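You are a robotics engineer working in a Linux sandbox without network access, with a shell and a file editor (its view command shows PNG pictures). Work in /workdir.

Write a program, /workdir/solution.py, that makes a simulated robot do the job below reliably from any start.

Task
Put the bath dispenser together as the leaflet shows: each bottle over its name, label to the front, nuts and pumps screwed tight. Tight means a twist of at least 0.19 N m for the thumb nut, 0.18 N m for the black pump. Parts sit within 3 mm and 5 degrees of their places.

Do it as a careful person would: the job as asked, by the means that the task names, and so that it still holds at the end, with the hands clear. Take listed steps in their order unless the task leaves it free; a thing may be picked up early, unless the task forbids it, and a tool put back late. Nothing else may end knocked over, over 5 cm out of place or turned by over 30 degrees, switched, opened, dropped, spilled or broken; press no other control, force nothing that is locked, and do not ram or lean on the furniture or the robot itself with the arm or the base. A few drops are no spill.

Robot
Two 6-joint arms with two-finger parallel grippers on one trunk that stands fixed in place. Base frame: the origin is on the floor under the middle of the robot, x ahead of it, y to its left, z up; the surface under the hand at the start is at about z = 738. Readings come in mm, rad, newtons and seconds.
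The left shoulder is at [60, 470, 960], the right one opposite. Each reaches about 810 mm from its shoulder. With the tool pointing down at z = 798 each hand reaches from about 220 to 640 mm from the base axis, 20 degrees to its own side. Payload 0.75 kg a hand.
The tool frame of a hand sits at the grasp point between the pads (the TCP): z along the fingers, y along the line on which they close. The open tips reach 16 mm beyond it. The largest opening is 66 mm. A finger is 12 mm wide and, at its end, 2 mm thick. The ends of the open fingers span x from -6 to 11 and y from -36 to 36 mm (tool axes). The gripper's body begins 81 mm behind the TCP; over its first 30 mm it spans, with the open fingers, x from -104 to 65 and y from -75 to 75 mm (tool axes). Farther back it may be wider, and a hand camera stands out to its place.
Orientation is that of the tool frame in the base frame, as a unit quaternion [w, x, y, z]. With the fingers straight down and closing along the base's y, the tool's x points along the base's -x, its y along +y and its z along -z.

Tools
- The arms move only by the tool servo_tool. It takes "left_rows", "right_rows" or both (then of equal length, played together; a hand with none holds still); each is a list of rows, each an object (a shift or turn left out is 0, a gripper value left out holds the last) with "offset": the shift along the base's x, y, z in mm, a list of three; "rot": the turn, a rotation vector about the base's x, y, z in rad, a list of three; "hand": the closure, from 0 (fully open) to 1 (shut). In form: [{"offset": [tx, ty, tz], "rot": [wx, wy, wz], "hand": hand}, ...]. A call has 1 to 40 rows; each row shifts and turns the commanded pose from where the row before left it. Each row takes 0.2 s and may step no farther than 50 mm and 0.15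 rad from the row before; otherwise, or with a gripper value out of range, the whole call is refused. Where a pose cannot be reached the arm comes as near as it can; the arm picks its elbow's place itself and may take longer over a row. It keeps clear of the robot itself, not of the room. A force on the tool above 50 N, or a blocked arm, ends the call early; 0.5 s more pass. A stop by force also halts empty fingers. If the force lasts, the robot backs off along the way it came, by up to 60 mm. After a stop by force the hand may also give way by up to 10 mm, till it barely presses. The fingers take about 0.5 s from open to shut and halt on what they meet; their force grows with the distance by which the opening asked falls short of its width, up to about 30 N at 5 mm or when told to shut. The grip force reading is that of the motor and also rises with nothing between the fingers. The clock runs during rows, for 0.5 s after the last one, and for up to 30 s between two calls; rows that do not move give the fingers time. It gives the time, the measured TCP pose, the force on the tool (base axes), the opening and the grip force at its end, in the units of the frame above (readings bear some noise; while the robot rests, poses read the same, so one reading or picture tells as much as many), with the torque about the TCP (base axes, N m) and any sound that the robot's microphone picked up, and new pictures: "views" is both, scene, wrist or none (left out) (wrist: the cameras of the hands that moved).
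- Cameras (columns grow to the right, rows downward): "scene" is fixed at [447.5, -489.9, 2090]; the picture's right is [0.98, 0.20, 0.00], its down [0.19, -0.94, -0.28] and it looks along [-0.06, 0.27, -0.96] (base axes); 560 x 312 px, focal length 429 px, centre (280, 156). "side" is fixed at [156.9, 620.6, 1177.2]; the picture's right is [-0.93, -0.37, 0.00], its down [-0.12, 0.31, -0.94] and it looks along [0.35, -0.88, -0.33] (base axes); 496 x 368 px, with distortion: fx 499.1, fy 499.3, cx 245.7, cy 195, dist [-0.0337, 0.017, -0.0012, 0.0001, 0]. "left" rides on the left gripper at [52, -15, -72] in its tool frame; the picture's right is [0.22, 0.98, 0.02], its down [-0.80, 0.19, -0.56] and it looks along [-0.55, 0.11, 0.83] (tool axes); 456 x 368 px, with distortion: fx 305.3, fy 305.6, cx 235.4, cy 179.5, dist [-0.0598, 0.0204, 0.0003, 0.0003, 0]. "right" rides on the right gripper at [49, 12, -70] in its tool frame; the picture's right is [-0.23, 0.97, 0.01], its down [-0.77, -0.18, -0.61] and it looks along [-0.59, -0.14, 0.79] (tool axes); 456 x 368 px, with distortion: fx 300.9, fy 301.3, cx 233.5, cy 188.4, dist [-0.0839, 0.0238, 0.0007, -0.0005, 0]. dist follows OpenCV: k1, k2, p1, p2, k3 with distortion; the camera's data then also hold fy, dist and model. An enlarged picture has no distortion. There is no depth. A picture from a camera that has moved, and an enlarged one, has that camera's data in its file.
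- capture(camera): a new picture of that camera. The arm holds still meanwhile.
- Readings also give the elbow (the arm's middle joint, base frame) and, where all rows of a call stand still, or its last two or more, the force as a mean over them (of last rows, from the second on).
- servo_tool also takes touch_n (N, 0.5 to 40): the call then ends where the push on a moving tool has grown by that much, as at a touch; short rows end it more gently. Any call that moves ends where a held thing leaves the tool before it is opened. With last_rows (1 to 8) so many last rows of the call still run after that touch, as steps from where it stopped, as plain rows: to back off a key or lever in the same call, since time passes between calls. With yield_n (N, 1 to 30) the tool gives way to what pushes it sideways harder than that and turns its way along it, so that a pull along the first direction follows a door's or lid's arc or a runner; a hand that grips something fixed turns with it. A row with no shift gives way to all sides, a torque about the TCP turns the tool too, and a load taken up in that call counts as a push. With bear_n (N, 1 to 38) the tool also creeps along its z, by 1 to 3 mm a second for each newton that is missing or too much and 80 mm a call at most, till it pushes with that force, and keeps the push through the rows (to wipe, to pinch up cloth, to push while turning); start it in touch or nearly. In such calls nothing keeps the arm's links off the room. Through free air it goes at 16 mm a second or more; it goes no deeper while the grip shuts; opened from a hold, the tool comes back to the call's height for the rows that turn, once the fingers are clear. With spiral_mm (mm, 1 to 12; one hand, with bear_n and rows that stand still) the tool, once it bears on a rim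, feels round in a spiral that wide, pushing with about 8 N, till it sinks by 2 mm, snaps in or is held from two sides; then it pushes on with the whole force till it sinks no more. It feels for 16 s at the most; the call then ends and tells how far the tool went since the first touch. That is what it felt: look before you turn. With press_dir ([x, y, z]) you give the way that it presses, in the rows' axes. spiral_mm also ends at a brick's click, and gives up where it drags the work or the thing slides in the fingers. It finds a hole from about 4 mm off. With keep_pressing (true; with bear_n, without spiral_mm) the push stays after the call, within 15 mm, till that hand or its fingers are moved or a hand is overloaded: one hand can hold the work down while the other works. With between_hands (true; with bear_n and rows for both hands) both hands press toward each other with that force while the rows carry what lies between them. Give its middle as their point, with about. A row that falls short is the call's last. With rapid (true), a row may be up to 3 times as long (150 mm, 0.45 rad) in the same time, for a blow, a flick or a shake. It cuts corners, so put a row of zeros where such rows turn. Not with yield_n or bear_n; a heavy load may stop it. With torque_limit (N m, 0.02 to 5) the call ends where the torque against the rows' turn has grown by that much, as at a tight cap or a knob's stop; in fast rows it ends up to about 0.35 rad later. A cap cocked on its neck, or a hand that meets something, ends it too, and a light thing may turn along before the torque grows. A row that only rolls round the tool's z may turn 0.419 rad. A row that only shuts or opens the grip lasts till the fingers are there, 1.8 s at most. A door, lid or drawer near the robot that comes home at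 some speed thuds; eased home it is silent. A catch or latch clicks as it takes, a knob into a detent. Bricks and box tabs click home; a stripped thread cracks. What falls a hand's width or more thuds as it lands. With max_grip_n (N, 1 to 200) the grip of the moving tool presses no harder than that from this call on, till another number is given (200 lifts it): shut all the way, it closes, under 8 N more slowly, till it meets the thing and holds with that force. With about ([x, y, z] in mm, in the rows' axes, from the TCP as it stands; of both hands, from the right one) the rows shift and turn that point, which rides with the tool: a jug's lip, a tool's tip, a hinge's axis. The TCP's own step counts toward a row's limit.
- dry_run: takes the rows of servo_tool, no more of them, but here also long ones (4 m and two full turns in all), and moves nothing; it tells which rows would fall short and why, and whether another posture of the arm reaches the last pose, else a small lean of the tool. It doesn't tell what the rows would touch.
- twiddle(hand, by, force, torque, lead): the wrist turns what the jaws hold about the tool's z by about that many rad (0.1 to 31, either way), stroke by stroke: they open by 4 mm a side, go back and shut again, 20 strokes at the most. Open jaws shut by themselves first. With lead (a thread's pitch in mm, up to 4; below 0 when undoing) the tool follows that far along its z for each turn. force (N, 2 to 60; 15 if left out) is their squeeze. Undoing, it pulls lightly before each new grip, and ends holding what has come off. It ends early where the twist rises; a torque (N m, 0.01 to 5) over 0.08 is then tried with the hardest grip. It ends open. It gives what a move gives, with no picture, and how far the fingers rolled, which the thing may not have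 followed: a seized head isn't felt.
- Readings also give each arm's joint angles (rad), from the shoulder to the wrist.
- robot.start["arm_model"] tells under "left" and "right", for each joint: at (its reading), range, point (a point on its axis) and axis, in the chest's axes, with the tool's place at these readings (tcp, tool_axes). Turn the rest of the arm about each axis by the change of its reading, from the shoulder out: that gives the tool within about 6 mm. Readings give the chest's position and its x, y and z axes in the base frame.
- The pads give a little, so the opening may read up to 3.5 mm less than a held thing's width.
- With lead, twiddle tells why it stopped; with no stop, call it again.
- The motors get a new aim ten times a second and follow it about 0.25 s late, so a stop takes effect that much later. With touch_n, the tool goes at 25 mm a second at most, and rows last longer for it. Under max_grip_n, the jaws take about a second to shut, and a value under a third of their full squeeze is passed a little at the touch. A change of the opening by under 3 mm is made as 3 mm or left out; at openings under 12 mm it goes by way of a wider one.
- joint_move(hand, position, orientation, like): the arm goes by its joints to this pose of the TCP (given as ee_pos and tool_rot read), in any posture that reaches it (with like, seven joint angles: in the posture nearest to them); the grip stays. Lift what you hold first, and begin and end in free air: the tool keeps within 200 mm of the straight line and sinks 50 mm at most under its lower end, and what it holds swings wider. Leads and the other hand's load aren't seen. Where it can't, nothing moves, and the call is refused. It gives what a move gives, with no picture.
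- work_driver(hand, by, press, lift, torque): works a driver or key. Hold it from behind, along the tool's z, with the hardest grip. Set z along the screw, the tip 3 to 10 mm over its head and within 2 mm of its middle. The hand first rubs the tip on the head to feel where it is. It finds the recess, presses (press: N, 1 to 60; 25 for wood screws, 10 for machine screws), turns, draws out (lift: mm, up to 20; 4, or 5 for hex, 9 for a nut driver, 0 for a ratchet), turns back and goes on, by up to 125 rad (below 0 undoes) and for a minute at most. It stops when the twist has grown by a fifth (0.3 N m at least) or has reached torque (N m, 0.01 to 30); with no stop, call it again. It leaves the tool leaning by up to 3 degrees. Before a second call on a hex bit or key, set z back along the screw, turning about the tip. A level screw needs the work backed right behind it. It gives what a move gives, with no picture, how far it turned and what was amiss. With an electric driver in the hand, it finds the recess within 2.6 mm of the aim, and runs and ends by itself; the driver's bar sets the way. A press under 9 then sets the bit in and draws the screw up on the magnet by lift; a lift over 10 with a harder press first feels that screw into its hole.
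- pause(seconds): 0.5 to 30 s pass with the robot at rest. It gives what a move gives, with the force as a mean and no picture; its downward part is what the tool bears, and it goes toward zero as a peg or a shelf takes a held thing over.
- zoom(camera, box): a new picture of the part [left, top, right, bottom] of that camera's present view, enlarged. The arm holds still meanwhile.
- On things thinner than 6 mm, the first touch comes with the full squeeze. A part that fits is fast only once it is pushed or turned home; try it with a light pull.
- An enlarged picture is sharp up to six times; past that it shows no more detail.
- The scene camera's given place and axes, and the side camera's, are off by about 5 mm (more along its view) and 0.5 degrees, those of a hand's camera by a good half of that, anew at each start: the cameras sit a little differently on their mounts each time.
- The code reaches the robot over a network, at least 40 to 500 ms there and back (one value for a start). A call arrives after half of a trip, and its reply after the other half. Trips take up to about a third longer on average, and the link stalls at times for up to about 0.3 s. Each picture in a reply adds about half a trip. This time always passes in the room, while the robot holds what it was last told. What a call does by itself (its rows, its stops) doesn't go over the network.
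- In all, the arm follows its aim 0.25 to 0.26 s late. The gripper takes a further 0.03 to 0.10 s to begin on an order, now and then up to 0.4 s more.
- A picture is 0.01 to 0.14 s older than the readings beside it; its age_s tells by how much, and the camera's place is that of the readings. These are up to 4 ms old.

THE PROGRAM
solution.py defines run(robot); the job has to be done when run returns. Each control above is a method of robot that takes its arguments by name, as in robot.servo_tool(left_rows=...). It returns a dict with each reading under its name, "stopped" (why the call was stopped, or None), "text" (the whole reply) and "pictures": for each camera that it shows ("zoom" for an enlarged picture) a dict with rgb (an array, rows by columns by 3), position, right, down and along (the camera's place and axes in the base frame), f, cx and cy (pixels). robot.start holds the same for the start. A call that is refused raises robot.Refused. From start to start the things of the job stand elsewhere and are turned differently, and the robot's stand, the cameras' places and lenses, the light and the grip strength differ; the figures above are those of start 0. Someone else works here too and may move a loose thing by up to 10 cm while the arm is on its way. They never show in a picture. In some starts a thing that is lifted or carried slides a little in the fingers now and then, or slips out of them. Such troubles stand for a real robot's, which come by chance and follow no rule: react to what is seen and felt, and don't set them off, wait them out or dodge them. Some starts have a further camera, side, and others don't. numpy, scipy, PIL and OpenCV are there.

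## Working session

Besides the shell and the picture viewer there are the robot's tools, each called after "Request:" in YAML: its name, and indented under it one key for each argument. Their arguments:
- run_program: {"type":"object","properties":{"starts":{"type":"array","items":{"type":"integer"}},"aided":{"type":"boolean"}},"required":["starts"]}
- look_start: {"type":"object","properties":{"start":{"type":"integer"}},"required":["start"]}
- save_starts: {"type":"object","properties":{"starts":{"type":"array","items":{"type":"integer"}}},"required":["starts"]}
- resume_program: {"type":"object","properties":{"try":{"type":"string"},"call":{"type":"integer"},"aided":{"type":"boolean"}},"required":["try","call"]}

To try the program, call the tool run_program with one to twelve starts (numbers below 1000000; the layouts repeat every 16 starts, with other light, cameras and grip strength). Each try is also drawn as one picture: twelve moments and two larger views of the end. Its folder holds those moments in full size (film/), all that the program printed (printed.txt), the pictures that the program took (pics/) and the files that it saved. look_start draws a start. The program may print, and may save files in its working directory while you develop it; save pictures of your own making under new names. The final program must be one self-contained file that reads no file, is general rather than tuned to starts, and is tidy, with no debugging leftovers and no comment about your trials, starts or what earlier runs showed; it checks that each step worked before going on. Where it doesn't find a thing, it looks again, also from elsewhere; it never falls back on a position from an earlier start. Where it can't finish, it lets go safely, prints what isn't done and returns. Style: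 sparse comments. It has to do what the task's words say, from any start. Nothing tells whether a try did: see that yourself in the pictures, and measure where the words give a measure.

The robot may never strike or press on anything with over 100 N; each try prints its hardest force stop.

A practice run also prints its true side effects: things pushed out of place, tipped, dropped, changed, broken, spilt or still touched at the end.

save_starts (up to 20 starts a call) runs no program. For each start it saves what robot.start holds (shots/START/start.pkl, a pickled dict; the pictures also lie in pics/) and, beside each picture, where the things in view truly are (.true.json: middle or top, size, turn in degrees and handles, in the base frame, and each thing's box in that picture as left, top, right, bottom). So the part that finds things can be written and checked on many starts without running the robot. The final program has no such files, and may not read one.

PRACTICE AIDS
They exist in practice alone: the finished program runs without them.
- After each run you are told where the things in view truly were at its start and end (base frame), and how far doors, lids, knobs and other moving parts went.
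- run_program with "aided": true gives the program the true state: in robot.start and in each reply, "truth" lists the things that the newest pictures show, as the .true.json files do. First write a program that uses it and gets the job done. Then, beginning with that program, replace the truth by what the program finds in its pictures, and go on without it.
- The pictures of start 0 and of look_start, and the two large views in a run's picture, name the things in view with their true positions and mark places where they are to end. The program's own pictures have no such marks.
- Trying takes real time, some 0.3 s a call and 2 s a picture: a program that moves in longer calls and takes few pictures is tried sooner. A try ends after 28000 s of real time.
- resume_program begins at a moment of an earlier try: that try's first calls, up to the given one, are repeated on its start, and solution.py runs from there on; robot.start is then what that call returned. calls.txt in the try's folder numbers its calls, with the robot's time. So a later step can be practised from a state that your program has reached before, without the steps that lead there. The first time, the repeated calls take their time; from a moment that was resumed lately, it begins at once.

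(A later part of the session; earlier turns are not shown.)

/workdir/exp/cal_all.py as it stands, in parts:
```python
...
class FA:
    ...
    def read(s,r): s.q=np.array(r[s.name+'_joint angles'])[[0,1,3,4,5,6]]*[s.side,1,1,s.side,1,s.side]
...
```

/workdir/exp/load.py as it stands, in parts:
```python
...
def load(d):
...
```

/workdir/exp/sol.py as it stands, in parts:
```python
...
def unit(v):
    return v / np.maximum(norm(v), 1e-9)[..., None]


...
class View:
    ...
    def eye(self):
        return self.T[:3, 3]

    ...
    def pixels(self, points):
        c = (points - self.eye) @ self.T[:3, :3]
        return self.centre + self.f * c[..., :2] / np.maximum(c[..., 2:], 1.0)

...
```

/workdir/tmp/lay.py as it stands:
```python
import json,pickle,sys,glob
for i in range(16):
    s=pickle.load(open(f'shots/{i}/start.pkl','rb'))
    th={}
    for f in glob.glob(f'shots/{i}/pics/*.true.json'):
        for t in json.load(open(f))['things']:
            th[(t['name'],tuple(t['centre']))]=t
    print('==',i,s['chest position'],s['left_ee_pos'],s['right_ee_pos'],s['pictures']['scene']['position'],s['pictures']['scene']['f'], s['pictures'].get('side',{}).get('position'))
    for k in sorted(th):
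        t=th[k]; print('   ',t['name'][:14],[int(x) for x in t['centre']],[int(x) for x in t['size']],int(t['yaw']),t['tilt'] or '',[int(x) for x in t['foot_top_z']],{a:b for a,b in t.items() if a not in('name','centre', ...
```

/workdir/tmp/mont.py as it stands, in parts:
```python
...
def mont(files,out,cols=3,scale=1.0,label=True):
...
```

```bash
cd /workdir && cat exp/dev.py exp/e3.py exp/e4.py exp/load.py exp/cal_all.py; python3 tmp/lay.py
```

```text
import pickle, time, sys, os, traceback
np.set_printoptions(precision=2,suppress=True,linewidth=200)
from scipy.spatial.transform import Rotation as Rot
class Rec:
    def __init__(s,robot): s.r=robot; s.start=robot.start; s.log=[]; s.tag=''; s.Refused=robot.Refused
    def __getattr__(s,name):
        def f(**k):
            r=getattr(s.r,name)(**k)
            s.log.append(dict(n=len(s.log)+1,name=name,tag=s.tag,args=k,r={a:b for a,b in r.items() if a!='pictures'},pics={a:{c:d for c,d in b.items() if c!='rgb'} for a,b in r.get('pictures',{}).items()}))
            return r
        return f
class A:
    def __init__(s,robot,name):
        s.robot,s.name=robot,name; s.side=1 if name=='right' else -1
        s.kin=Kinematics(np.array([60,-470.*s.side,960])); s.read(robot.start); s.aim=s.q
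    def read(s,r): s.q=np.array(r[s.name+'_joint angles'])[[0,1,3,4,5,6]]*[s.side,1,1,s.side,1,s.side]
    def go(s,q,hand=None):
        for n in range(1,100):
            T=[s.kin.as_read(a) for a in np.linspace(s.aim,q,n+1)]
            rows=[{'offset':(b-a)[:3,3].tolist(),'rot':rotvec(b@inv(a)).tolist()} for a,b in zip(T,T[1:])]
            if all(norm(r['offset'])<48 and norm(r['rot'])<0.145 for r in rows): break
        rows+=[{},{}]
        if hand is not None: rows[0]['hand']=hand; rows+=[{}]*3
        s.aim=q
        for i in range(0,len(rows),40): s.read(s.robot.servo_tool(**{s.name+'_rows':rows[i:i+40]}))
    def park(s): s.go(np.array([-1.2*s.side,-0.1,1.6,0,1.5,0]))
    def snap(s,box=None):
        H,W=s.robot.start['pictures'][s.name]['rgb'].shape[:2]
        return View(s.robot.zoom(camera=s.name,box=box or [0,0,W,H])['pictures']['zoom'],s)
SURVEY=[(0.0,330,1000,0.0,0.0,0.9),(0.1,520,960,0.0,0.0,2.0),(0.6,560,955,-0.3,0.0,2.6),(1.0,420,990,0.0,0.35,1.3),(1.05,540,955,0.4,0.0,0.7),(0.7,330,955,0.5,0.0,0.0),
(0.75,520,1010,0.0,-0.35,0.0),(1.1,520,955,0.3,0.0,-0.5),(0.9,560,955,0.0,0.0,-1.4),(0.5,540,965,-0.3,0.0,-2.6),(0.35,440,955,0.0,0.35,-1.7),(0.2,330,960,0.35,-0.3,-0.7)]
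def run(robot):
    robot=Rec(robot); t0=time.time()
    try: main(robot)
    finally: pickle.dump(robot.log,open('log.pkl','wb')); print('real',round(time.time()-t0))
def overview(robot):
    v=View(robot.start['pictures']['scene']); H,W=v.rgb.shape[:2]
    k=min(6,v.depth(np.array([500,-50,740]))/v.f/1.0)
    g=np.stack(np.meshgrid(np.arange(230,800,15),np.arange(-600,540,15),[740,900]),-1).reshape(-1,3)
    uv=v.pixels(g[v.shows(g)]); lo=uv.min(0); size=np.array([W,H])/k
    for c in np.unique(((uv-lo)//(size-2)),axis=0):
        a=np.clip(lo+c*(size-2),0,[W,H]-size)
        yield View(robot.zoom(camera='scene',box=np.r_[a,np.minimum(a+size,[W,H])].tolist())['pictures']['zoom'])
def main(robot):
    arms={h:A(robot,h) for h in('left','right')}
    for a in arms.values(): a.park()
    robot.tag='tile'; tiles=list(overview(robot))
    for a in arms.values():
        robot.tag='cal'
        for b,r,z,lean,side,yaw in SURVEY:
            b*=a.side; R=tool_axes(b-yaw*a.side,lean,side*a.side); p=a.kin.shoulder+level(b)*r+R[:,2]*HAND; p[2]=z
            q=a.kin.joints(pose(p,R))
            if not within_limits(q): print('limit',q); continue
            a.go(q); a.snap()
        a.park()
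main0=main
def main(robot):
    arms={h:A(robot,h) for h in('left','right')}
    for a in arms.values(): a.park()
    robot.tag='tile'; tiles=list(overview(robot))
    for a in arms.values():
        robot.tag='cal'
        for b,r,z,lean,side,yaw in SURVEY:
            b*=a.side; R=tool_axes(b-yaw*a.side,lean,side*a.side); p=a.kin.shoulder+level(b)*r+R[:,2]*HAND; p[2]=z
            a.go(a.kin.joints(pose(p,R))); a.snap()
        a.park()
    th={}
    for t in robot.start['truth']: th.setdefault(t['name'].split()[-1],[]).append(np.array(t['centre']))
    def look(a,X0,yaw,lean,dist,side=0):
        R=tool_axes(yaw,lean,side); p=X0-R@(np.array([50,0,-70])+unit(np.array([-0.25,0,1]))*dist); q=a.kin.joints(pose(p,R))
        if not within_limits(q) or p[2]<915: print('skip',p,q); return False
        a.go(q); return True
    def zo(a,v,X0,size):
        H,W=robot.start['pictures'][a.name]['rgb'].shape[:2]; P=robot.start['pictures'][a.name]
        uv=(v.pixels(X0)-v.centre)*P['f']/v.f+[P['cx'],P['cy']]; s=np.array([W,H])*np.clip(size*P['f']/v.depth(X0)/H,1/6,1)
        lo=np.clip(uv-s/2,0,[W,H]-s); a.snap(np.r_[lo,np.minimum(lo+s,[W,H])].tolist())
    l,r=arms['left'],arms['right']
    s=th['stand'][0]; u=level(np.radians(-106)); 
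    for a,views in((r,[(0.0,0.5),(0.9,0.5),(1.4,0.3),(0.7,-0.1)]),(l,[(-0.2,0.55),(-1.0,0.3)])):
        for yaw,lean in views:
            if look(a,s,yaw,lean,310):
                robot.tag='stand'; v=a.snap(); zo(a,v,s-30*Z,260)
                for k in(-1,1): zo(a,v,s+u*k*120+40*Z,130); zo(a,v,s+u*k*60-35*Z,150)
                robot.tag='plate'
                for k in(-1,1): zo(a,v,th['plate'][0]+u*k*80,150)
        if a is r:
          for name,X0,size in(('nut',th['nut'][0],90),('pump',th['pump'][1]+45*Z,110)):
            for yaw,lean in((-0.6,0.5),(0.3,0.5),(1.3,0.5),(0.2,-0.1)):
                if look(a,X0,yaw,lean,300 if name=='nut' else 230): robot.tag=name; v=a.snap(); zo(a,v,X0,size)
        else:
            X0=th['bottle'][0]
            for yaw,lean in((-0.2,0.6),(-0.9,0.6),(-1.6,0.6),(-0.9,-0.1)):
                if look(a,X0,yaw,lean,280): robot.tag='bottle'; v=a.snap(); zo(a,v,X0,180); zo(a,v,X0+40*Z,110)
        a.park()
    X0=np.array([420,-130,1010.])
    look(l,X0+Z*30,-1.1,1.25,300)
    for hand in(0,0.6):
        for yaw in(-1.1,-0.3,0.47,1.25,2.04):
            r.go(r.kin.joints(pose(X0-Z*30,tool_axes(yaw))),hand); robot.tag='hand'; v=l.snap(); zo(l,v,X0,190)
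        robot.tag='own'; r.snap()
    r.go(r.aim,1); r.snap()
    robot.tag='conv'; r.go(r.kin.joints(pose([500,-130,960],tool_axes(0.2,0.2))),0); r.snap(); r.snap([114,0,342,184]); r.snap([190,40,304,132])
import pickle,glob,cv2,json,os,numpy as np
def load(d):
    d='/workdir/runs/'+d
    L=pickle.load(open(d+'/log.pkl','rb'))
    ns=sorted({int(os.path.basename(f).split('_')[0]) for f in glob.glob(d+'/pics/*.png')}-{0}); k=0
    for e in L:
        if e['pics']:
            for c,p in e['pics'].items():
                p['file']=f'{d}/pics/{ns[k]:03d}_{c}.png'
                p['rgb']=cv2.imread(p['file'])[:,:,::-1].copy()
            k+=1
    return L
from sol import *
from load import load
sys.path.insert(0,'/workdir/tmp')
from tr import truth
class FA:
    def __init__(s,name): s.name=name; s.side=1 if name=='right' else -1; s.kin=Kinematics(np.array([60,-470.*s.side,960]))
    def read(s,r): s.q=np.array(r[s.name+'_joint angles'])[[0,1,3,4,5,6]]*[s.side,1,1,s.side,1,s.side]
def do(st,d=None):
    L=load(d or f'{8 if st<12 else 9:03d}_start{st}'); arms={h:FA(h) for h in('left','right')}; t=time.time()
    ov=stitched([View(e['pics']['zoom']) for e in L if e['tag']=='tile'])
    gap=cv2.morphologyEx(ov.valid,cv2.MORPH_CLOSE,np.ones((7,7)))-ov.valid
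    ov.rgb=cv2.inpaint(ov.rgb,gap,2,cv2.INPAINT_TELEA); ov.valid+=gap
    C=Calibration(ov,arms); V=[];ok=[]
    for e in L:
        if 'left_ee_pos' in e['r']:
            for a in arms.values(): a.read(e['r'])
        if e['name']=='zoom' and e['args']['camera'] in arms:
            v=View(e['pics']['zoom'],arms[e['args']['camera']]); V.append(v); v.tag=e['tag']
            if e['tag']=='cal': ok.append(C.add(v))
    t1=time.time(); C.solve()
    for v in V: v.T=arms[v.name].kin.camera(v.q,v.given)
    ov.T=C.scene
    z=np.mean([t['foot_top_z'][0] for t in truth(st%16) if 'bottle' in t['name'] or 'nut' in t['name']])
    print(st,''.join('x.'[o] for o in ok),'table err %.1f'%(C.table-z),'slack',np.std([s['slack'] for s in C.sights],0),'max %.1f'%max(norm(s['slack']) for s in C.sights),'|x| %.1f %.1f %.1f'%(norm(C.x),*[norm(a.kin.errors) for a in arms.values()]),'t %.0f %.0f'%(t1-t,time.time()-t1),flush=True)
    return dict(ov=ov,V=V,C=C,arms=arms)
if __name__=='__main__':
    import cal_all
    for st in map(int,sys.argv[1:]): pickle.dump(cal_all.do(st),open(f'/workdir/tmp/cal{st}.pkl','wb'))
== 0 [0.1, 0.1, 960.0] [286.7, 21.6, 1048.4] [383.9, -347.1, 1070.5] [ 447.5 -489.9 2090. ] 428.6 [ 156.9  620.6 1177.2]
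    black pump [368, -433, 818] [31, 47, 128] 4  [754, 882] 
    black pump [441, -428, 818] [31, 47, 128] 4  [754, 882] 
    black pump [514, -423, 818] [31, 47, 128] 4  [754, 882] 
    body wash bott [427, 109, 803] [49, 49, 131] -106  [738, 868] 
    conditioner bo [339, -11, 803] [49, 49, 131] -92  [738, 868] 
    locking plate [595, -132, 752] [271, 43, 5] -105  [750, 755] 
    plate rest [590, -133, 744] [125, 61, 12] -92  [738, 750] 
    pump block [441, -420, 789] [69, 226, 103] -86  [738, 841] 
    shampoo bottle [562, 59, 803] [49, 49, 131] -111  [738, 868] 
    slate dispense [468, -154, 805] [275, 88, 133] -96  [738, 871] 
    thumb nut [319, -216, 746] [26, 26, 16] -80  [738, 753] 
    thumb nut [576, -348, 746] [26, 26, 16] -93  [738, 753] 
== 1 [0.0, -0.0, 960.0] [351.7, 14.3, 998.4] [334.3, -250.3, 1065.7] [ 479.3  175.7 1799.4] 273.7 [  10.7 -827.6 1116.7]
    black pump [443, -405, 824] [33, 49, 133] 8  [757, 891] 
    black pump [519, -394, 824] [33, 49, 133] 8  [757, 891] 
    black pump [595, -384, 824] [33, 49, 133] 8  [757, 891] 
    body wash bott [379, 121, 808] [51, 51, 136] -179  [740, 876] 
    conditioner bo [545, 273, 808] [51, 51, 136] -67  [740, 876] 
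    leaflet [749, -93, 863] [388, 178, 245] -100  [740, 985] 
    locking plate [596, -80, 754] [282, 45, 5] -97  [752, 757] 
    plate rest [591, -81, 746] [117, 58, 12] -111  [740, 752] 
    pump block [518, -386, 794] [72, 235, 107] -82  [740, 848] 
    shampoo bottle [636, 143, 808] [51, 51, 136] -92  [740, 876] 
    slate dispense [478, -83, 810] [287, 92, 139] -107  [740, 879] 
    thumb nut [358, -300, 748] [27, 27, 16] -58  [740, 756] 
    thumb nut [492, -284, 748] [27, 27, 16] -99  [740, 756] 
== 2 [-0.1, 0.0, 960.3] [343.7, 76.1, 997.3] [377.4, -175.5, 997.8] [ 781.6 -126.1 1755.5] 340.5 [ 119.8  786.  1090.8]
    black pump [434, -308, 823] [32, 48, 130] -11  [758, 888] 
    black pump [507, -323, 823] [32, 48, 130] -11  [758, 888] 
    black pump [580, -337, 823] [32, 48, 130] -11  [758, 888] 
    body wash bott [577, 183, 807] [50, 50, 133] 47  [741, 874] 
    conditioner bo [418, 191, 807] [50, 50, 133] 36  [741, 874] 
    locking plate [668, -75, 755] [275, 44, 5] -79  [752, 757] 
    plate rest [673, -76, 747] [132, 65, 11] -73  [741, 752] 
    pump block [509, -315, 793] [70, 229, 105] -101  [741, 846] 
    shampoo bottle [498, 332, 807] [50, 50, 133] 118  [741, 874] 
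    slate dispense [498, 0, 809] [279, 90, 136] -113  [741, 877] 
    thumb nut [417, -189, 749] [26, 26, 16] -62  [741, 757] 
    thumb nut [483, -221, 749] [26, 26, 16] -87  [741, 757] 
== 3 [-0.0, -0.1, 960.1] [381.5, 637.1, 993.8] [330.8, -255.3, 1057.1] [ 353.6  269.4 1981.8] 326.1 [ 282.5 -916.7 1110.8]
    black pump [394, -385, 829] [31, 46, 126] 4  [766, 892] 
    black pump [467, -380, 829] [31, 46, 126] 4  [766, 892] 
    black pump [540, -375, 829] [31, 46, 126] 4  [766, 892] 
    body wash bott [542, 212, 814] [49, 49, 129] 120  [749, 879] 
    conditioner bo [530, 339, 814] [49, 49, 129] -124  [749, 879] 
    locking plate [602, -56, 764] [268, 43, 5] -107  [762, 767] 
    pump block [467, -373, 801] [68, 224, 102] -86  [749, 852] 
    shampoo bottle [352, 33, 814] [49, 49, 129] -113  [749, 879] 
    slate dispense [481, -64, 816] [272, 88, 132] -106  [749, 882] 
    thumb nut [340, -161, 757] [25, 25, 16] -79  [749, 765] 
    thumb nut [369, -211, 757] [25, 25, 16] -56  [749, 765] 
== 4 [0.2, 0.1, 959.9] [343.5, 77.5, 1006.3] [359.6, -211.0, 1007.1] [ 381.7 -383.3 1853.6] 256.2 [  764.4 -1305.6  1205.2]
    black pump [444, -362, 830] [33, 49, 133] 4  [764, 897] 
    black pump [522, -357, 830] [33, 49, 133] 11  [764, 897] 
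    black pump [597, -351, 830] [33, 49, 133] 4  [764, 897] 
    body wash bott [400, 34, 814] [51, 51, 136] 82  [746, 883] 
    conditioner bo [568, 248, 814] [51, 51, 136] -58  [746, 883] 
    locking plate [613, 11, 761] [283, 45, 5] -73  [758, 763] 
    plate rest [610, 16, 752] [116, 57, 12] -76  [746, 758] 
    pump block [520, -348, 800] [72, 235, 107] -86  [746, 854] 
    shampoo bottle [513, 313, 814] [51, 51, 136] -68  [746, 883] 
    slate dispense [510, -36, 816] [287, 92, 139] -82  [746, 886] 
    thumb nut [526, -239, 755] [27, 27, 16] -67  [746, 763] 
    thumb nut [615, -174, 755] [27, 27, 16] -25  [746, 763] 
== 5 [0.1, 0.1, 960.1] [350.8, 30.9, 1028.0] [396.1, -400.5, 1065.7] [ 177.5  120.9 1791.7] 364.4 [-325.   369.7 1097.4]
    black pump [338, -382, 823] [30, 45, 123] -17  [762, 885] 
    black pump [404, -407, 823] [30, 45, 123] -21  [762, 885] 
    black pump [471, -433, 823] [30, 45, 123] -21  [762, 885] 
    body wash bott [368, 116, 809] [47, 47, 126] 87  [746, 872] 
    conditioner bo [535, 178, 809] [47, 47, 126] -102  [746, 872] 
    locking plate [596, -119, 759] [262, 42, 5] -88  [757, 761] 
    plate rest [594, -117, 751] [119, 58, 11] -99  [746, 757] 
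    pump block [407, -400, 795] [66, 218, 100] -111  [746, 845] 
    shampoo bottle [597, 70, 809] [47, 47, 126] -138  [746, 872] 
    slate dispense [468, -108, 810] [266, 85, 129] -82  [746, 875] 
    thumb nut [370, -250, 753] [25, 25, 15] -95  [746, 761] 
    thumb nut [453, -302, 753] [25, 25, 15] -137  [746, 761] 
== 6 [-0.1, -0.1, 960.1] [334.8, 110.1, 993.5] [267.6, -109.0, 1060.8] [ 293.2  -92.2 1767.7] 298.5 [ 373.9  802.8 1263.4]
    black pump [463, -271, 821] [30, 45, 124] -9  [759, 882] 
    black pump [534, -282, 821] [30, 45, 124] -9  [759, 882] 
    black pump [604, -293, 821] [30, 45, 124] -9  [759, 882] 
    body wash bott [524, 323, 806] [48, 48, 127] 25  [743, 869] 
    conditioner bo [662, 243, 806] [48, 48, 127] 100  [743, 869] 
    locking plate [644, -56, 756] [263, 42, 5] 100  [754, 759] 
    plate rest [642, -53, 748] [126, 62, 11] -93  [743, 754] 
    pump block [535, -274, 793] [67, 219, 100] -99  [743, 843] 
    shampoo bottle [426, 269, 806] [48, 48, 127] -83  [743, 869] 
    slate dispense [486, 12, 807] [266, 86, 129] -71  [743, 872] 
    thumb nut [371, -192, 750] [25, 25, 15] -79  [743, 758] 
    thumb nut [493, -177, 750] [25, 25, 15] -132  [743, 758] 
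== 7 [0.0, 0.1, 960.1] [333.5, 114.8, 996.2] [315.1, -158.9, 1094.5] [ 377.   310.3 1786.9] 263.3 [ 460.8 1227.5 1260.3]
    black pump [422, -338, 822] [31, 47, 127] 16  [758, 885] 
    black pump [493, -318, 822] [31, 47, 127] 10  [758, 885] 
    black pump [564, -298, 822] [31, 47, 127] 16  [758, 885] 
    body wash bott [392, 174, 807] [49, 49, 130] -94  [741, 872] 
    conditioner bo [521, 369, 807] [49, 49, 130] -54  [741, 872] 
    locking plate [655, 85, 756] [270, 43, 5] 81  [754, 759] 
    plate rest [655, 81, 748] [114, 56, 12] -92  [741, 754] 
    pump block [491, -311, 793] [69, 225, 103] -74  [741, 844] 
    shampoo bottle [555, 299, 807] [49, 49, 130] -6  [741, 872] 
    slate dispense [530, -18, 808] [274, 88, 133] -99  [742, 875] 
    thumb nut [454, -215, 749] [25, 25, 16] -121  [742, 757] 
    thumb nut [660, -200, 749] [25, 25, 16] -87  [742, 757] 
== 8 [-0.0, -0.0, 960.0] [409.5, 563.8, 995.2] [247.7, -369.6, 1043.0] [ 563.  -448.3 1952.8] 373.7 [  126.4 -1021.5  1246.5]
    black pump [280, -495, 830] [33, 49, 135] 10  [762, 897] 
    black pump [357, -482, 830] [33, 49, 135] 10  [762, 897] 
    black pump [433, -469, 830] [33, 49, 135] 10  [762, 897] 
    body wash bott [452, 66, 814] [52, 52, 138] -106  [745, 882] 
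    conditioner bo [549, 39, 814] [52, 52, 138] 107  [745, 882] 
    locking plate [532, -263, 759] [286, 46, 5] -119  [757, 762] 
    plate rest [529, -265, 751] [115, 56, 12] -115  [745, 757] 
    pump block [355, -474, 799] [72, 238, 109] -80  [745, 853] 
    shampoo bottle [501, 150, 814] [52, 52, 138] -65  [745, 882] 
    slate dispense [426, -181, 815] [290, 93, 141] -135  [745, 886] 
    thumb nut [303, -322, 753] [27, 27, 17] 103  [745, 761] 
    thumb nut [342, -366, 753] [27, 27, 17] -107  [745, 761] 
== 9 [-0.0, -0.1, 959.9] [351.9, 9.2, 1008.5] [289.0, -204.2, 1131.1] [ 541.8  -40.7 2218.5] 359.1 [  -7.3 -888.6 1301.8]
    black pump [429, -490, 833] [34, 51, 139] 28  [763, 902] 
    black pump [502, -458, 833] [34, 51, 139] 24  [763, 902] 
    black pump [575, -426, 833] [34, 51, 139] 24  [763, 902] 
    body wash bott [612, 126, 816] [53, 53, 142] 160  [745, 887] 
    conditioner bo [385, 102, 816] [53, 53, 142] -97  [745, 887] 
    locking plate [630, -190, 760] [294, 47, 5] -110  [757, 762] 
    plate rest [630, -194, 751] [131, 64, 12] -92  [745, 757] 
    shampoo bottle [529, 194, 816] [53, 53, 142] -110  [745, 887] 
    slate dispense [498, -134, 818] [299, 96, 145] -95  [745, 890] 
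    thumb nut [332, -159, 754] [28, 28, 17] -44  [745, 762] 
    thumb nut [452, -325, 754] [28, 28, 17] -113  [745, 762] 
== 10 [-0.0, -0.0, 959.9] [286.0, 33.2, 1040.7] [362.7, -205.7, 1039.2] [ 182.1   29.8 2183.9] 400.5 [ 276.1 1106.5 1406.3]
    black pump [424, -391, 819] [34, 50, 137] 26  [750, 888] 
    black pump [496, -357, 819] [34, 50, 137] 26  [750, 888] 
    black pump [567, -322, 819] [34, 50, 137] 26  [750, 888] 
    body wash bott [353, 199, 803] [53, 53, 140] -23  [732, 873] 
    conditioner bo [568, 252, 803] [53, 53, 140] -51  [732, 873] 
    locking plate [616, 42, 748] [291, 46, 5] -92  [745, 750] 
    plate rest [613, 40, 739] [128, 63, 13] -73  [732, 745] 
    pump block [492, -349, 788] [74, 243, 111] -64  [732, 843] 
    shampoo bottle [460, 174, 803] [53, 53, 140] -77  [732, 873] 
    slate dispense [482, -32, 804] [295, 95, 143] -86  [732, 876] 
    thumb nut [401, -204, 741] [27, 27, 17] -92  [733, 749] 
    thumb nut [642, -172, 741] [27, 27, 17] -111  [733, 749] 
== 11 [0.1, 0.0, 960.0] [335.0, 110.5, 989.7] [405.9, -291.1, 1019.4] [ 587.1  215.4 1881.2] 288.0 [-372.2 -286.2 1210.4]
    black pump [341, -312, 815] [32, 47, 129] -20  [751, 879] 
    black pump [411, -338, 815] [32, 47, 129] -20  [751, 879] 
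    black pump [481, -364, 815] [32, 47, 129] -16  [751, 879] 
    body wash bott [497, 385, 800] [50, 50, 132] 54  [734, 866] 
    conditioner bo [597, 217, 800] [50, 50, 132] -65  [734, 866] 
    locking plate [632, -80, 748] [273, 44, 5] -109  [746, 751] 
    plate rest [628, -79, 740] [117, 57, 12] -87  [734, 746] 
    pump block [414, -331, 786] [69, 228, 104] -110  [734, 838] 
    shampoo bottle [444, 94, 800] [50, 50, 132] -117  [734, 866] 
    slate dispense [518, -45, 801] [277, 89, 135] -99  [734, 869] 
    thumb nut [397, -229, 742] [26, 26, 16] -82  [734, 750] 
    thumb nut [493, -231, 742] [26, 26, 16] -118  [734, 750] 
== 12 [-0.0, 0.3, 960.0] [351.0, 25.6, 992.6] [362.4, -355.8, 1019.9] [ 254.1 -293.8 1845.3] 323.4 [ 965.3  538.  1299.9]
    black pump [391, -486, 822] [30, 45, 121] 17  [761, 882] 
    black pump [458, -466, 822] [30, 45, 121] 15  [761, 882] 
    black pump [525, -445, 822] [30, 45, 121] 17  [761, 882] 
    body wash bott [565, -6, 807] [47, 47, 124] -34  [745, 869] 
    conditioner bo [445, 23, 807] [47, 47, 124] 33  [745, 869] 
    locking plate [602, -196, 760] [257, 41, 5] 77  [758, 762] 
    plate rest [598, -195, 752] [117, 58, 12] -100  [745, 758] 
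    pump block [456, -459, 794] [65, 214, 98] -73  [745, 843] 
    shampoo bottle [476, 268, 807] [47, 47, 124] -128  [745, 869] 
    slate dispense [441, -167, 809] [261, 84, 127] -91  [745, 872] 
    thumb nut [312, -196, 753] [24, 24, 15] -88  [745, 760] 
    thumb nut [436, -380, 753] [24, 24, 15] -99  [745, 760] 
== 13 [-0.0, 0.1, 960.0] [281.3, 65.7, 1071.6] [352.9, -221.9, 1045.7] [ 435.9   97.1 2226.8] 428.6 [ 330.3  808.5 1215.8]
    black pump [432, -358, 830] [33, 49, 133] -17  [763, 896] 
    black pump [506, -380, 830] [33, 49, 133] -17  [763, 896] 
    black pump [579, -402, 830] [33, 49, 133] -17  [763, 896] 
    body wash bott [358, 211, 814] [51, 51, 136] -51  [746, 882] 
    conditioner bo [503, 152, 814] [51, 51, 136] -118  [746, 882] 
    locking plate [587, -117, 760] [282, 45, 5] 60  [757, 762] 
    plate rest [582, -116, 752] [114, 56, 11] -92  [746, 757] 
    pump block [508, -372, 800] [72, 235, 107] -107  [746, 853] 
    shampoo bottle [612, 149, 814] [51, 51, 136] -108  [746, 882] 
    slate dispense [461, -50, 816] [286, 92, 139] -89  [746, 885] 
    thumb nut [379, -166, 754] [27, 27, 16] -179  [746, 762] 
    thumb nut [467, -240, 754] [27, 27, 16] -58  [746, 762] 
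== 14 [-0.1, -0.0, 959.8] [287.4, 12.7, 1042.9] [373.2, -386.8, 1084.4] [ 337.6   69.  1829.3] 283.9 [ 712.7  739.1 1232.9]
    black pump [378, -427, 812] [30, 45, 122] -16  [751, 873] 
    black pump [446, -446, 812] [30, 45, 122] -16  [751, 873] 
    black pump [513, -465, 812] [30, 45, 122] -16  [751, 873] 
    body wash bott [392, 3, 798] [47, 47, 125] 70  [735, 860] 
    conditioner bo [665, 33, 798] [47, 47, 125] 122  [735, 860] 
    locking plate [590, -244, 749] [260, 41, 5] 65  [747, 751] 
    plate rest [593, -243, 741] [115, 57, 11] -104  [735, 747] 
    pump block [448, -439, 785] [66, 216, 99] -106  [735, 834] 
    shampoo bottle [508, 214, 798] [47, 47, 125] -55  [735, 860] 
    slate dispense [521, -140, 799] [263, 85, 128] -108  [735, 863] 
    thumb nut [403, -199, 743] [24, 24, 15] -88  [735, 750] 
    thumb nut [466, -345, 743] [24, 24, 15] -122  [735, 750] 
== 15 [-0.0, -0.1, 960.1] [341.9, 83.3, 984.7] [299.9, -744.3, 1107.3] [  64.2 -213.9 2333.8] 428.6 [  613.1 -1145.7  1377.1]
    black pump [605, -297, 814] [30, 44, 120] 39  [753, 874] 
    black pump [660, -254, 814] [30, 44, 120] 39  [753, 874] 
    black pump [714, -211, 814] [30, 44, 120] 39  [753, 874] 
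    body wash bott [375, 164, 799] [46, 46, 123] 46  [738, 861] 
    conditioner bo [513, 416, 799] [46, 46, 123] 124  [738, 861] 
    locking plate [608, 50, 752] [255, 41, 5] 88  [750, 755] 
    plate rest [609, 52, 744] [131, 64, 12] -108  [738, 750] 
    shampoo bottle [570, 239, 799] [46, 46, 123] -65  [738, 861] 
    slate dispense [468, 6, 801] [259, 83, 126] -96  [738, 863] 
    thumb nut [454, -182, 745] [24, 24, 15] -115  [738, 752] 
    thumb nut [487, -242, 745] [24, 24, 15] -69  [738, 752] 
```

View /workdir/start0/pics/000_side.png

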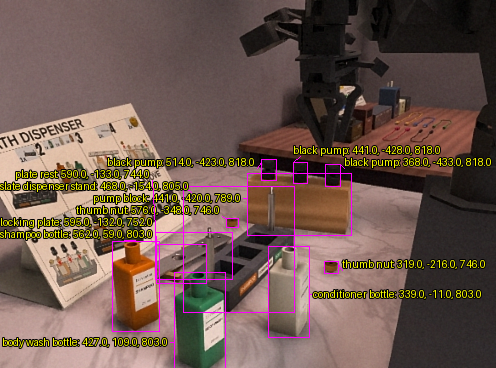

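```bash
cd /workdir && cat tmp/mont.py tmp/tr.py exp/a5.py; cd exp; cat > /tmp/x.py <<'E'
import sys; sys.path[:0]=['/workdir/exp','/workdir/tmp']
from cal_all import *
D=pickle.load(open('/workdir/tmp/geo.pkl','rb'))
for i,v in enumerate(D['V']):
    if v.tag!='cal': print(i,v.tag,v.name,v.rgb.shape,round(v.f),v.eye.round(),end=' | ')
print(D['C'].table)
E
python3 /tmp/x.py; cat /workdir/shots/3/pics/000_scene.true.json | head -c 2500
```

```text
import cv2,numpy as np,sys,os
def mont(files,out,cols=3,scale=1.0,label=True):
    ims=[cv2.imread(f) if isinstance(f,str) else f for f in files]
    if scale!=1: ims=[cv2.resize(i,None,fx=scale,fy=scale,interpolation=cv2.INTER_CUBIC if scale>1 else cv2.INTER_AREA) for i in ims]
    H=max(i.shape[0] for i in ims);W=max(i.shape[1] for i in ims)
    rows=(len(ims)+cols-1)//cols
    o=np.zeros((rows*H,min(cols,len(ims))*W,3),np.uint8)
    for k,i in enumerate(ims):
        r,c=divmod(k,cols);o[r*H:r*H+i.shape[0],c*W:c*W+i.shape[1]]=i
        if label and isinstance(files[k],str): cv2.putText(o,os.path.basename(files[k])[:-4],(c*W+2,r*H+12),0,0.4,(0,255,255),1)
    cv2.imwrite(out,o)
if __name__=='__main__':
    mont(sys.argv[3:],'/workdir/tmp/m.png',int(sys.argv[1]),float(sys.argv[2]))
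import json,pickle,sys,glob,numpy as np
def truth(i):
    th={}
    for f in glob.glob(f'/workdir/shots/{i}/pics/*.true.json'):
        for t in json.load(open(f))['things']:
            th[(t['name'],tuple(t['centre']))]=t
    return [th[k] for k in sorted(th)]
if __name__=='__main__':
  L=np.array([60,470]);R=np.array([60,-470])
  def d(p): return '%3d/%3d'%(np.linalg.norm(p[:2]-L),np.linalg.norm(p[:2]-R))
  for i in list(range(16))+[16,17,23]:
    T=truth(i)
    s=[t for t in T if 'stand' in t['name']][0]; k=s['size'][0]/275; c=np.array(s['centre'][:2]); a=np.radians(s['yaw']); u=np.array([np.cos(a),np.sin(a)])
    print(i,'%.2f'%k,'stand',*[d(c+u*k*o) for o in(-120,-73,0,73,120)],'| plate',*[d(np.array(t['centre'])) for t in T if 'locking' in t['name']],'| bot',*[d(np.array(t['centre']))+':%d'%t['yaw'] for t in T if 'bottle' in t['name']],'| nut',*[d(np.array(t['centre']))[4:] for t in T if 'nut' in t['name']],'| pump',*[d(np.array(t['centre']))[-3:] for t in T if 'black' in t['name']])
from cal_all import *
import glob
from mont import mont
d=do(19,os.path.basename(sorted(glob.glob('/workdir/runs/*_start19'))[-1])); pickle.dump(d,open('/workdir/tmp/geo.pkl','wb'))
V=[v for v in d['V'] if v.tag=='conv']
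for v in V[1:]:
    k=V[0].f/v.f; M=np.c_[np.eye(2)*k,V[0].centre-v.centre*k]; sz=V[0].valid.shape[::-1]
    a=cv2.warpAffine(blur(v.rgb.mean(2),0.5/k),M,sz); m=cv2.warpAffine(v.valid,M,sz); ys,xs=np.nonzero(m); sl=np.s_[ys.min()+3:ys.max()-3,xs.min()+3:xs.max()-3]
    W=np.eye(2,3,dtype=np.float32); print(v.f,cv2.findTransformECC(a[sl].astype(np.float32),V[0].rgb.mean(2)[sl].astype(np.float32),W,cv2.MOTION_TRANSLATION))
H=[v.rgb[::-1,::-1,::-1] for v in d['V'] if v.tag=='hand']
mont([cv2.convertScaleAbs(H[i],alpha=1.8) for i in(0,4,1,5,11,13)],'/workdir/tmp/m.png',3)
24 stand right (373, 456, 3) 236 [ 272.  -66. 1039.] | 25 stand right (373, 456, 3) 420 [ 272.  -66. 1039.] | 26 stand right (373, 456, 3) 762 [ 272.  -66. 1039.] | 27 stand right (373, 456, 3) 744 [ 272.  -66. 1039.] | 28 stand right (373, 456, 3) 740 [ 272.  -66. 1039.] | 29 stand right (373, 456, 3) 733 [ 272.  -66. 1039.] | 30 plate right (373, 456, 3) 1020 [ 272.  -66. 1039.] | 31 plate right (373, 456, 3) 1008 [ 272.  -66. 1039.] | 32 stand right (373, 456, 3) 236 [ 343. -229. 1037.] | 33 stand right (373, 456, 3) 417 [ 343. -229. 1037.] | 34 stand right (373, 456, 3) 998 [ 343. -229. 1037.] | 35 stand right (373, 456, 3) 844 [ 343. -229. 1037.] | 36 stand right (373, 456, 3) 500 [ 343. -229. 1037.] | 37 stand right (373, 456, 3) 627 [ 343. -229. 1037.] | 38 plate right (373, 456, 3) 1118 [ 343. -229. 1037.] | 39 plate right (373, 456, 3) 824 [ 343. -229. 1037.] | 40 stand right (373, 456, 3) 236 [ 444. -232. 1077.] | 41 stand right (373, 456, 3) 427 [ 444. -232. 1077.] | 42 stand right (373, 456, 3) 1006 [ 444. -232. 1077.] | 43 stand right (373, 456, 3) 872 [ 444. -232. 1077.] | 44 stand right (373, 456, 3) 475 [ 444. -232. 1077.] | 45 stand right (373, 456, 3) 638 [ 444. -232. 1077.] | 46 plate right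 (373, 456, 3) 1041 [ 444. -232. 1077.] | 47 plate right (373, 456, 3) 723 [ 444. -232. 1077.] | 48 nut right (373, 456, 3) 236 [182. -48. 966.] | 49 nut right (373, 456, 3) 1111 [182. -48. 966.] | 50 nut right (373, 456, 3) 236 [ 142. -219.  973.] | 51 nut right (373, 456, 3) 1136 [ 142. -219.  973.] | 52 nut right (373, 456, 3) 236 [ 274. -356.  976.] | 53 nut right (373, 456, 3) 1147 [ 274. -356.  976.] | 54 nut right (373, 456, 3) 236 [ 293. -171. 1056.] | 55 nut right (373, 456, 3) 1134 [ 293. -171. 1056.] | 56 pump right (373, 456, 3) 236 [ 340. -291. 1036.] | 57 pump right (373, 456, 3) 705 [ 340. -291. 1036.] | 58 pump right (373, 456, 3) 236 [ 311. -419. 1039.] | 59 pump right (373, 456, 3) 713 [ 311. -419. 1039.] | 60 pump right (373, 456, 3) 236 [ 411. -530. 1039.] | 61 pump right (373, 456, 3) 712 [ 411. -530. 1039.] | 62 pump right (373, 456, 3) 236 [ 426. -387. 1100.] | 63 pump right (373, 456, 3) 709 [ 426. -387. 1100.] | 64 stand left (373, 456, 3) 255 [ 250.  -41. 1034.] | 65 stand left (373, 456, 3) 412 [ 250.  -41. 1034.] | 66 stand left (373, 456, 3) 833 [ 250.  -41. 1034.] | 67 stand left (373, 456, 3) 758 [ 250.  -41. 1034.] | 68 stand left (373, 456, 3) 652 [ 250.  -41. 1034.] | 69 stand left (373, 456, 3) 687 [ 250.  -41. 1034.] | 70 plate left (373, 456, 3) 1064 [ 250.  -41. 1034.] | 71 plate left (373, 456, 3) 965 [ 250.  -41. 1034.] | 72 stand left (373, 456, 3) 255 [ 379.   57. 1079.] | 73 stand left (373, 456, 3) 419 [ 379.   57. 1079.] | 74 stand left (373, 456, 3) 583 [ 379.   57. 1079.] | 75 stand left (373, 456, 3) 680 [ 379.   57. 1079.] | 76 stand left (373, 456, 3) 847 [ 379.   57. 1079.] | 77 stand left (373, 456, 3) 795 [ 379.   57. 1079.] | 78 plate left (373, 456, 3) 824 [ 379.   57. 1079.] | 79 plate left (373, 456, 3) 1005 [ 379.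   57. 1079.] | 80 bottle left (373, 456, 3) 255 [136.  53. 998.] | 81 bottle left (373, 456, 3) 510 [136.  53. 998.] | 82 bottle left (373, 456, 3) 802 [136.  53. 998.] | 83 bottle left (373, 456, 3) 255 [ 209.  183. 1000.] | 84 bottle left (373, 456, 3) 518 [ 209.  183. 1000.] | 85 bottle left (373, 456, 3) 812 [ 209.  183. 1000.] | 86 bottle left (373, 456, 3) 255 [344. 243. 998.] | 87 bottle left (373, 456, 3) 524 [344. 243. 998.] | 88 bottle left (373, 456, 3) 823 [344. 243. 998.] | 89 hand left (373, 456, 3) 255 [ 188.  745. 1149.] | 90 hand left (373, 456, 3) 1458 [ 188.  745. 1149.] | 91 hand left (373, 456, 3) 255 [ 188.  745. 1149.] | 92 hand left (373, 456, 3) 1458 [ 188.  745. 1149.] | 93 hand left (373, 456, 3) 255 [ 188.  745. 1149.] | 94 hand left (373, 456, 3) 1458 [ 188.  745. 1149.] | 95 hand left (373, 456, 3) 255 [ 188.  745. 1149.] | 96 hand left (373, 456, 3) 1458 [ 188.  745. 1149.] | 97 hand left (373, 456, 3) 255 [ 188.  745. 1149.] | 98 hand left (373, 456, 3) 1458 [ 188.  745. 1149.] | 99 own right (373, 456, 3) 236 [ 435. -192. 1044.] | 100 hand left (373, 456, 3) 255 [ 188.  745. 1149.] | 101 hand left (373, 456, 3) 1458 [ 188.  745. 1149.] | 102 hand left (373, 456, 3) 255 [ 188.  745. 1149.] | 103 hand left (373, 456, 3) 1458 [ 188.  745. 1149.] | 104 hand left (373, 456, 3) 255 [ 188.  745. 1149.] | 105 hand left (373, 456, 3) 1458 [ 188.  745. 1149.] | 106 hand left (373, 456, 3) 255 [ 188.  745. 1149.] | 107 hand left (373, 456, 3) 1458 [ 188.  745. 1149.] | 108 hand left (373, 456, 3) 255 [ 188.  745. 1149.] | 109 hand left (373, 456, 3) 1458 [ 188.  745. 1149.] | 110 own right (373, 456, 3) 236 [ 435. -191. 1043.] | 111 own right (373, 456, 3) 236 [ 436. -192. 1043.] | 112 conv right (373, 456, 3) 236 [ 435. -145. 1016.] | 113 conv right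 (373, 456, 3) 483 [ 435. -145. 1016.] | 114 conv right (373, 456, 3) 976 [ 435. -145. 1016.] | 750.0806844958456
{"time_s": 0.0, "things": [{"name": "shampoo bottle", "centre": [352.0, 33.0, 814.0], "size": [49.0, 49.0, 129.0], "yaw": -113.0, "tilt": 0, "foot_top_z": [749.0, 879.0], "box": [286, 181, 304, 203]}, {"name": "conditioner bottle", "centre": [530.0, 339.0, 814.0], "size": [49.0, 49.0, 129.0], "yaw": -124.0, "tilt": 0, "foot_top_z": [749.0, 879.0], "box": [216, 260, 239, 281]}, {"name": "body wash bottle", "centre": [542.0, 212.0, 814.0], "size": [49.0, 49.0, 129.0], "yaw": 120.0, "tilt": 0, "foot_top_z": [749.0, 879.0], "box": [222, 222, 242, 241]}, {"name": "locking plate", "centre": [602.0, -56.0, 764.0], "size": [268.0, 43.0, 5.0], "yaw": -107.0, "tilt": 0, "foot_top_z": [762.0, 767.0], "box": [213, 130, 256, 193]}, {"name": "thumb nut", "centre": [340.0, -161.0, 757.0], "size": [25.0, 25.0, 16.0], "yaw": -79.0, "tilt": 0, "foot_top_z": [749.0, 765.0], "box": [302, 144, 309, 151]}, {"name": "thumb nut", "centre": [369.0, -211.0, 757.0], "size": [25.0, 25.0, 16.0], "yaw": -56.0, "tilt": 0, "foot_top_z": [749.0, 765.0], "box": [297, 132, 304, 138]}, {"name": "black pump", "centre": [394.0, -385.0, 829.0], "size": [31.0, 46.0, 126.0], "yaw": 4.0, "tilt": 0, "foot_top_z": [766.0, 892.0], "box": [299, 75, 307, 90]}, {"name": "black pump", "centre": [467.0, -380.0, 829.0], "size": [31.0, 46.0, 126.0], "yaw": 4.0, "tilt": 0, "foot_top_z": [766.0, 892.0], "box": [280, 73, 288, 88]}, {"name": "black pump", "centre": [540.0, -375.0, 829.0], "size": [31.0, 46.0, 126.0], "yaw": 4.0, "tilt": 0, "foot_top_z": [766.0, 892.0], "box": [262, 71, 270, 86]}, {"name": "pump block", "centre": [467.0, -373.0, 801.0], "size": [68.0, 224.0, 102.0], "yaw": -86.0, "tilt": 0, "foot_top_z":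 [749.0, 852.0], "box": [255, 74, 311, 107]}, {"name": "slate dispenser stand", "centre": [481.0, -64.0, 816.0], "size": [272.0, 88.0, 132.0], "yaw": -106.0, "tilt": 0, "foot_top_z": [749.0, 882.0], "box": [238, 127, 292, 201]}]}
```

```bash
cd /workdir && cat > tmp/g.py <<'E'
import sys; sys.path[:0]=['/workdir/exp','/workdir/tmp']
from cal_all import *
from mont import mont
D=pickle.load(open('/workdir/tmp/geo.pkl','rb')); V=D['V']
def up(v,X0,size,n=450,gain=1.4):
    """upright virtual camera looking at X0"""
    z=unit(X0-v.eye); x=unit(np.cross(z,Z)); y=np.cross(z,x)
    g=(np.arange(n)-n/2+.5)*size/n
    P=X0+g[None,:,None]*x+g[:,None,None]*y
    uv=v.pixels(P).astype(np.float32)
    im=cv2.remap(v.rgb,uv[...,0],uv[...,1],cv2.INTER_CUBIC)[:,:,::-1]
    return (255*(im/255.)**(1/gain)).astype(np.uint8)
E
cat > /tmp/x.py <<'E'
exec(open('/workdir/tmp/g.py').read())
s=np.array([481,-64,800.])
mont([up(V[i],s,340,600) for i in(25,33,41,73)],'/workdir/tmp/m.png',2)
E
python3 /tmp/x.py
```

```text
(no output)
```

View /workdir/tmp/m.png

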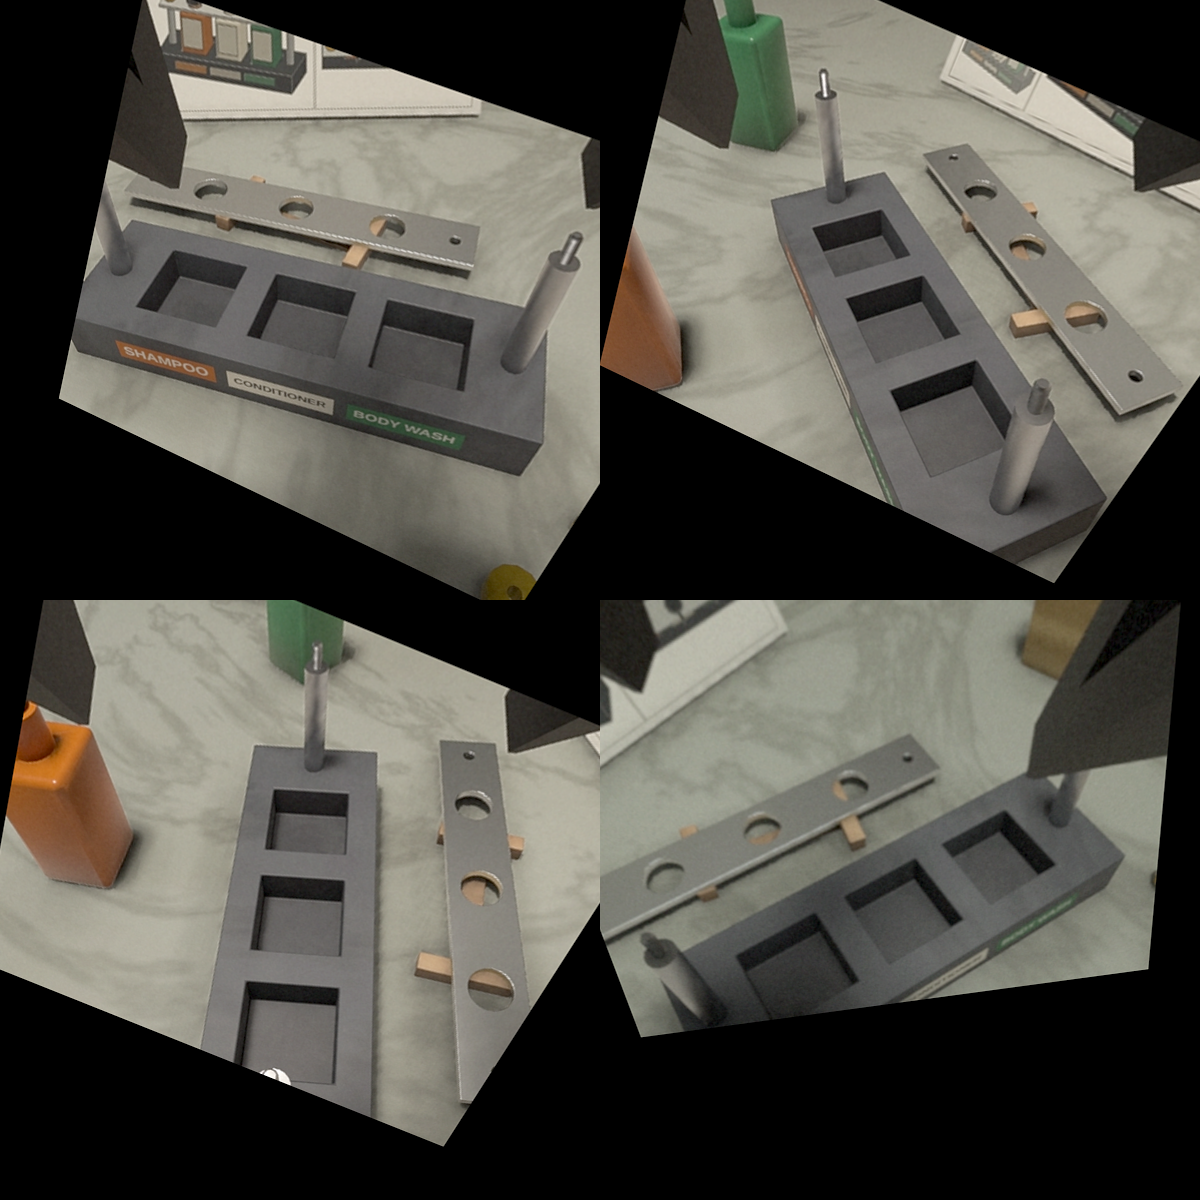

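```bash
cd /workdir && cat > /tmp/x.py <<'E'
exec(open('/workdir/tmp/g.py').read())
mont([up(V[i],np.array([340,-161,757.]),50,330,1.6) for i in(49,51,53,55)]+[up(V[i],np.array([467,-377,872.]),80,330,2.0) for i in(57,59,61,63)]+[up(V[i],np.array([352,33,860.]),90,330) for i in(82,88)]+[up(V[i],np.array([352,33,814.]),160,330) for i in(81,84)],'/workdir/tmp/m.png',4)
E
python3 /tmp/x.py
```

```text
(no output)
```

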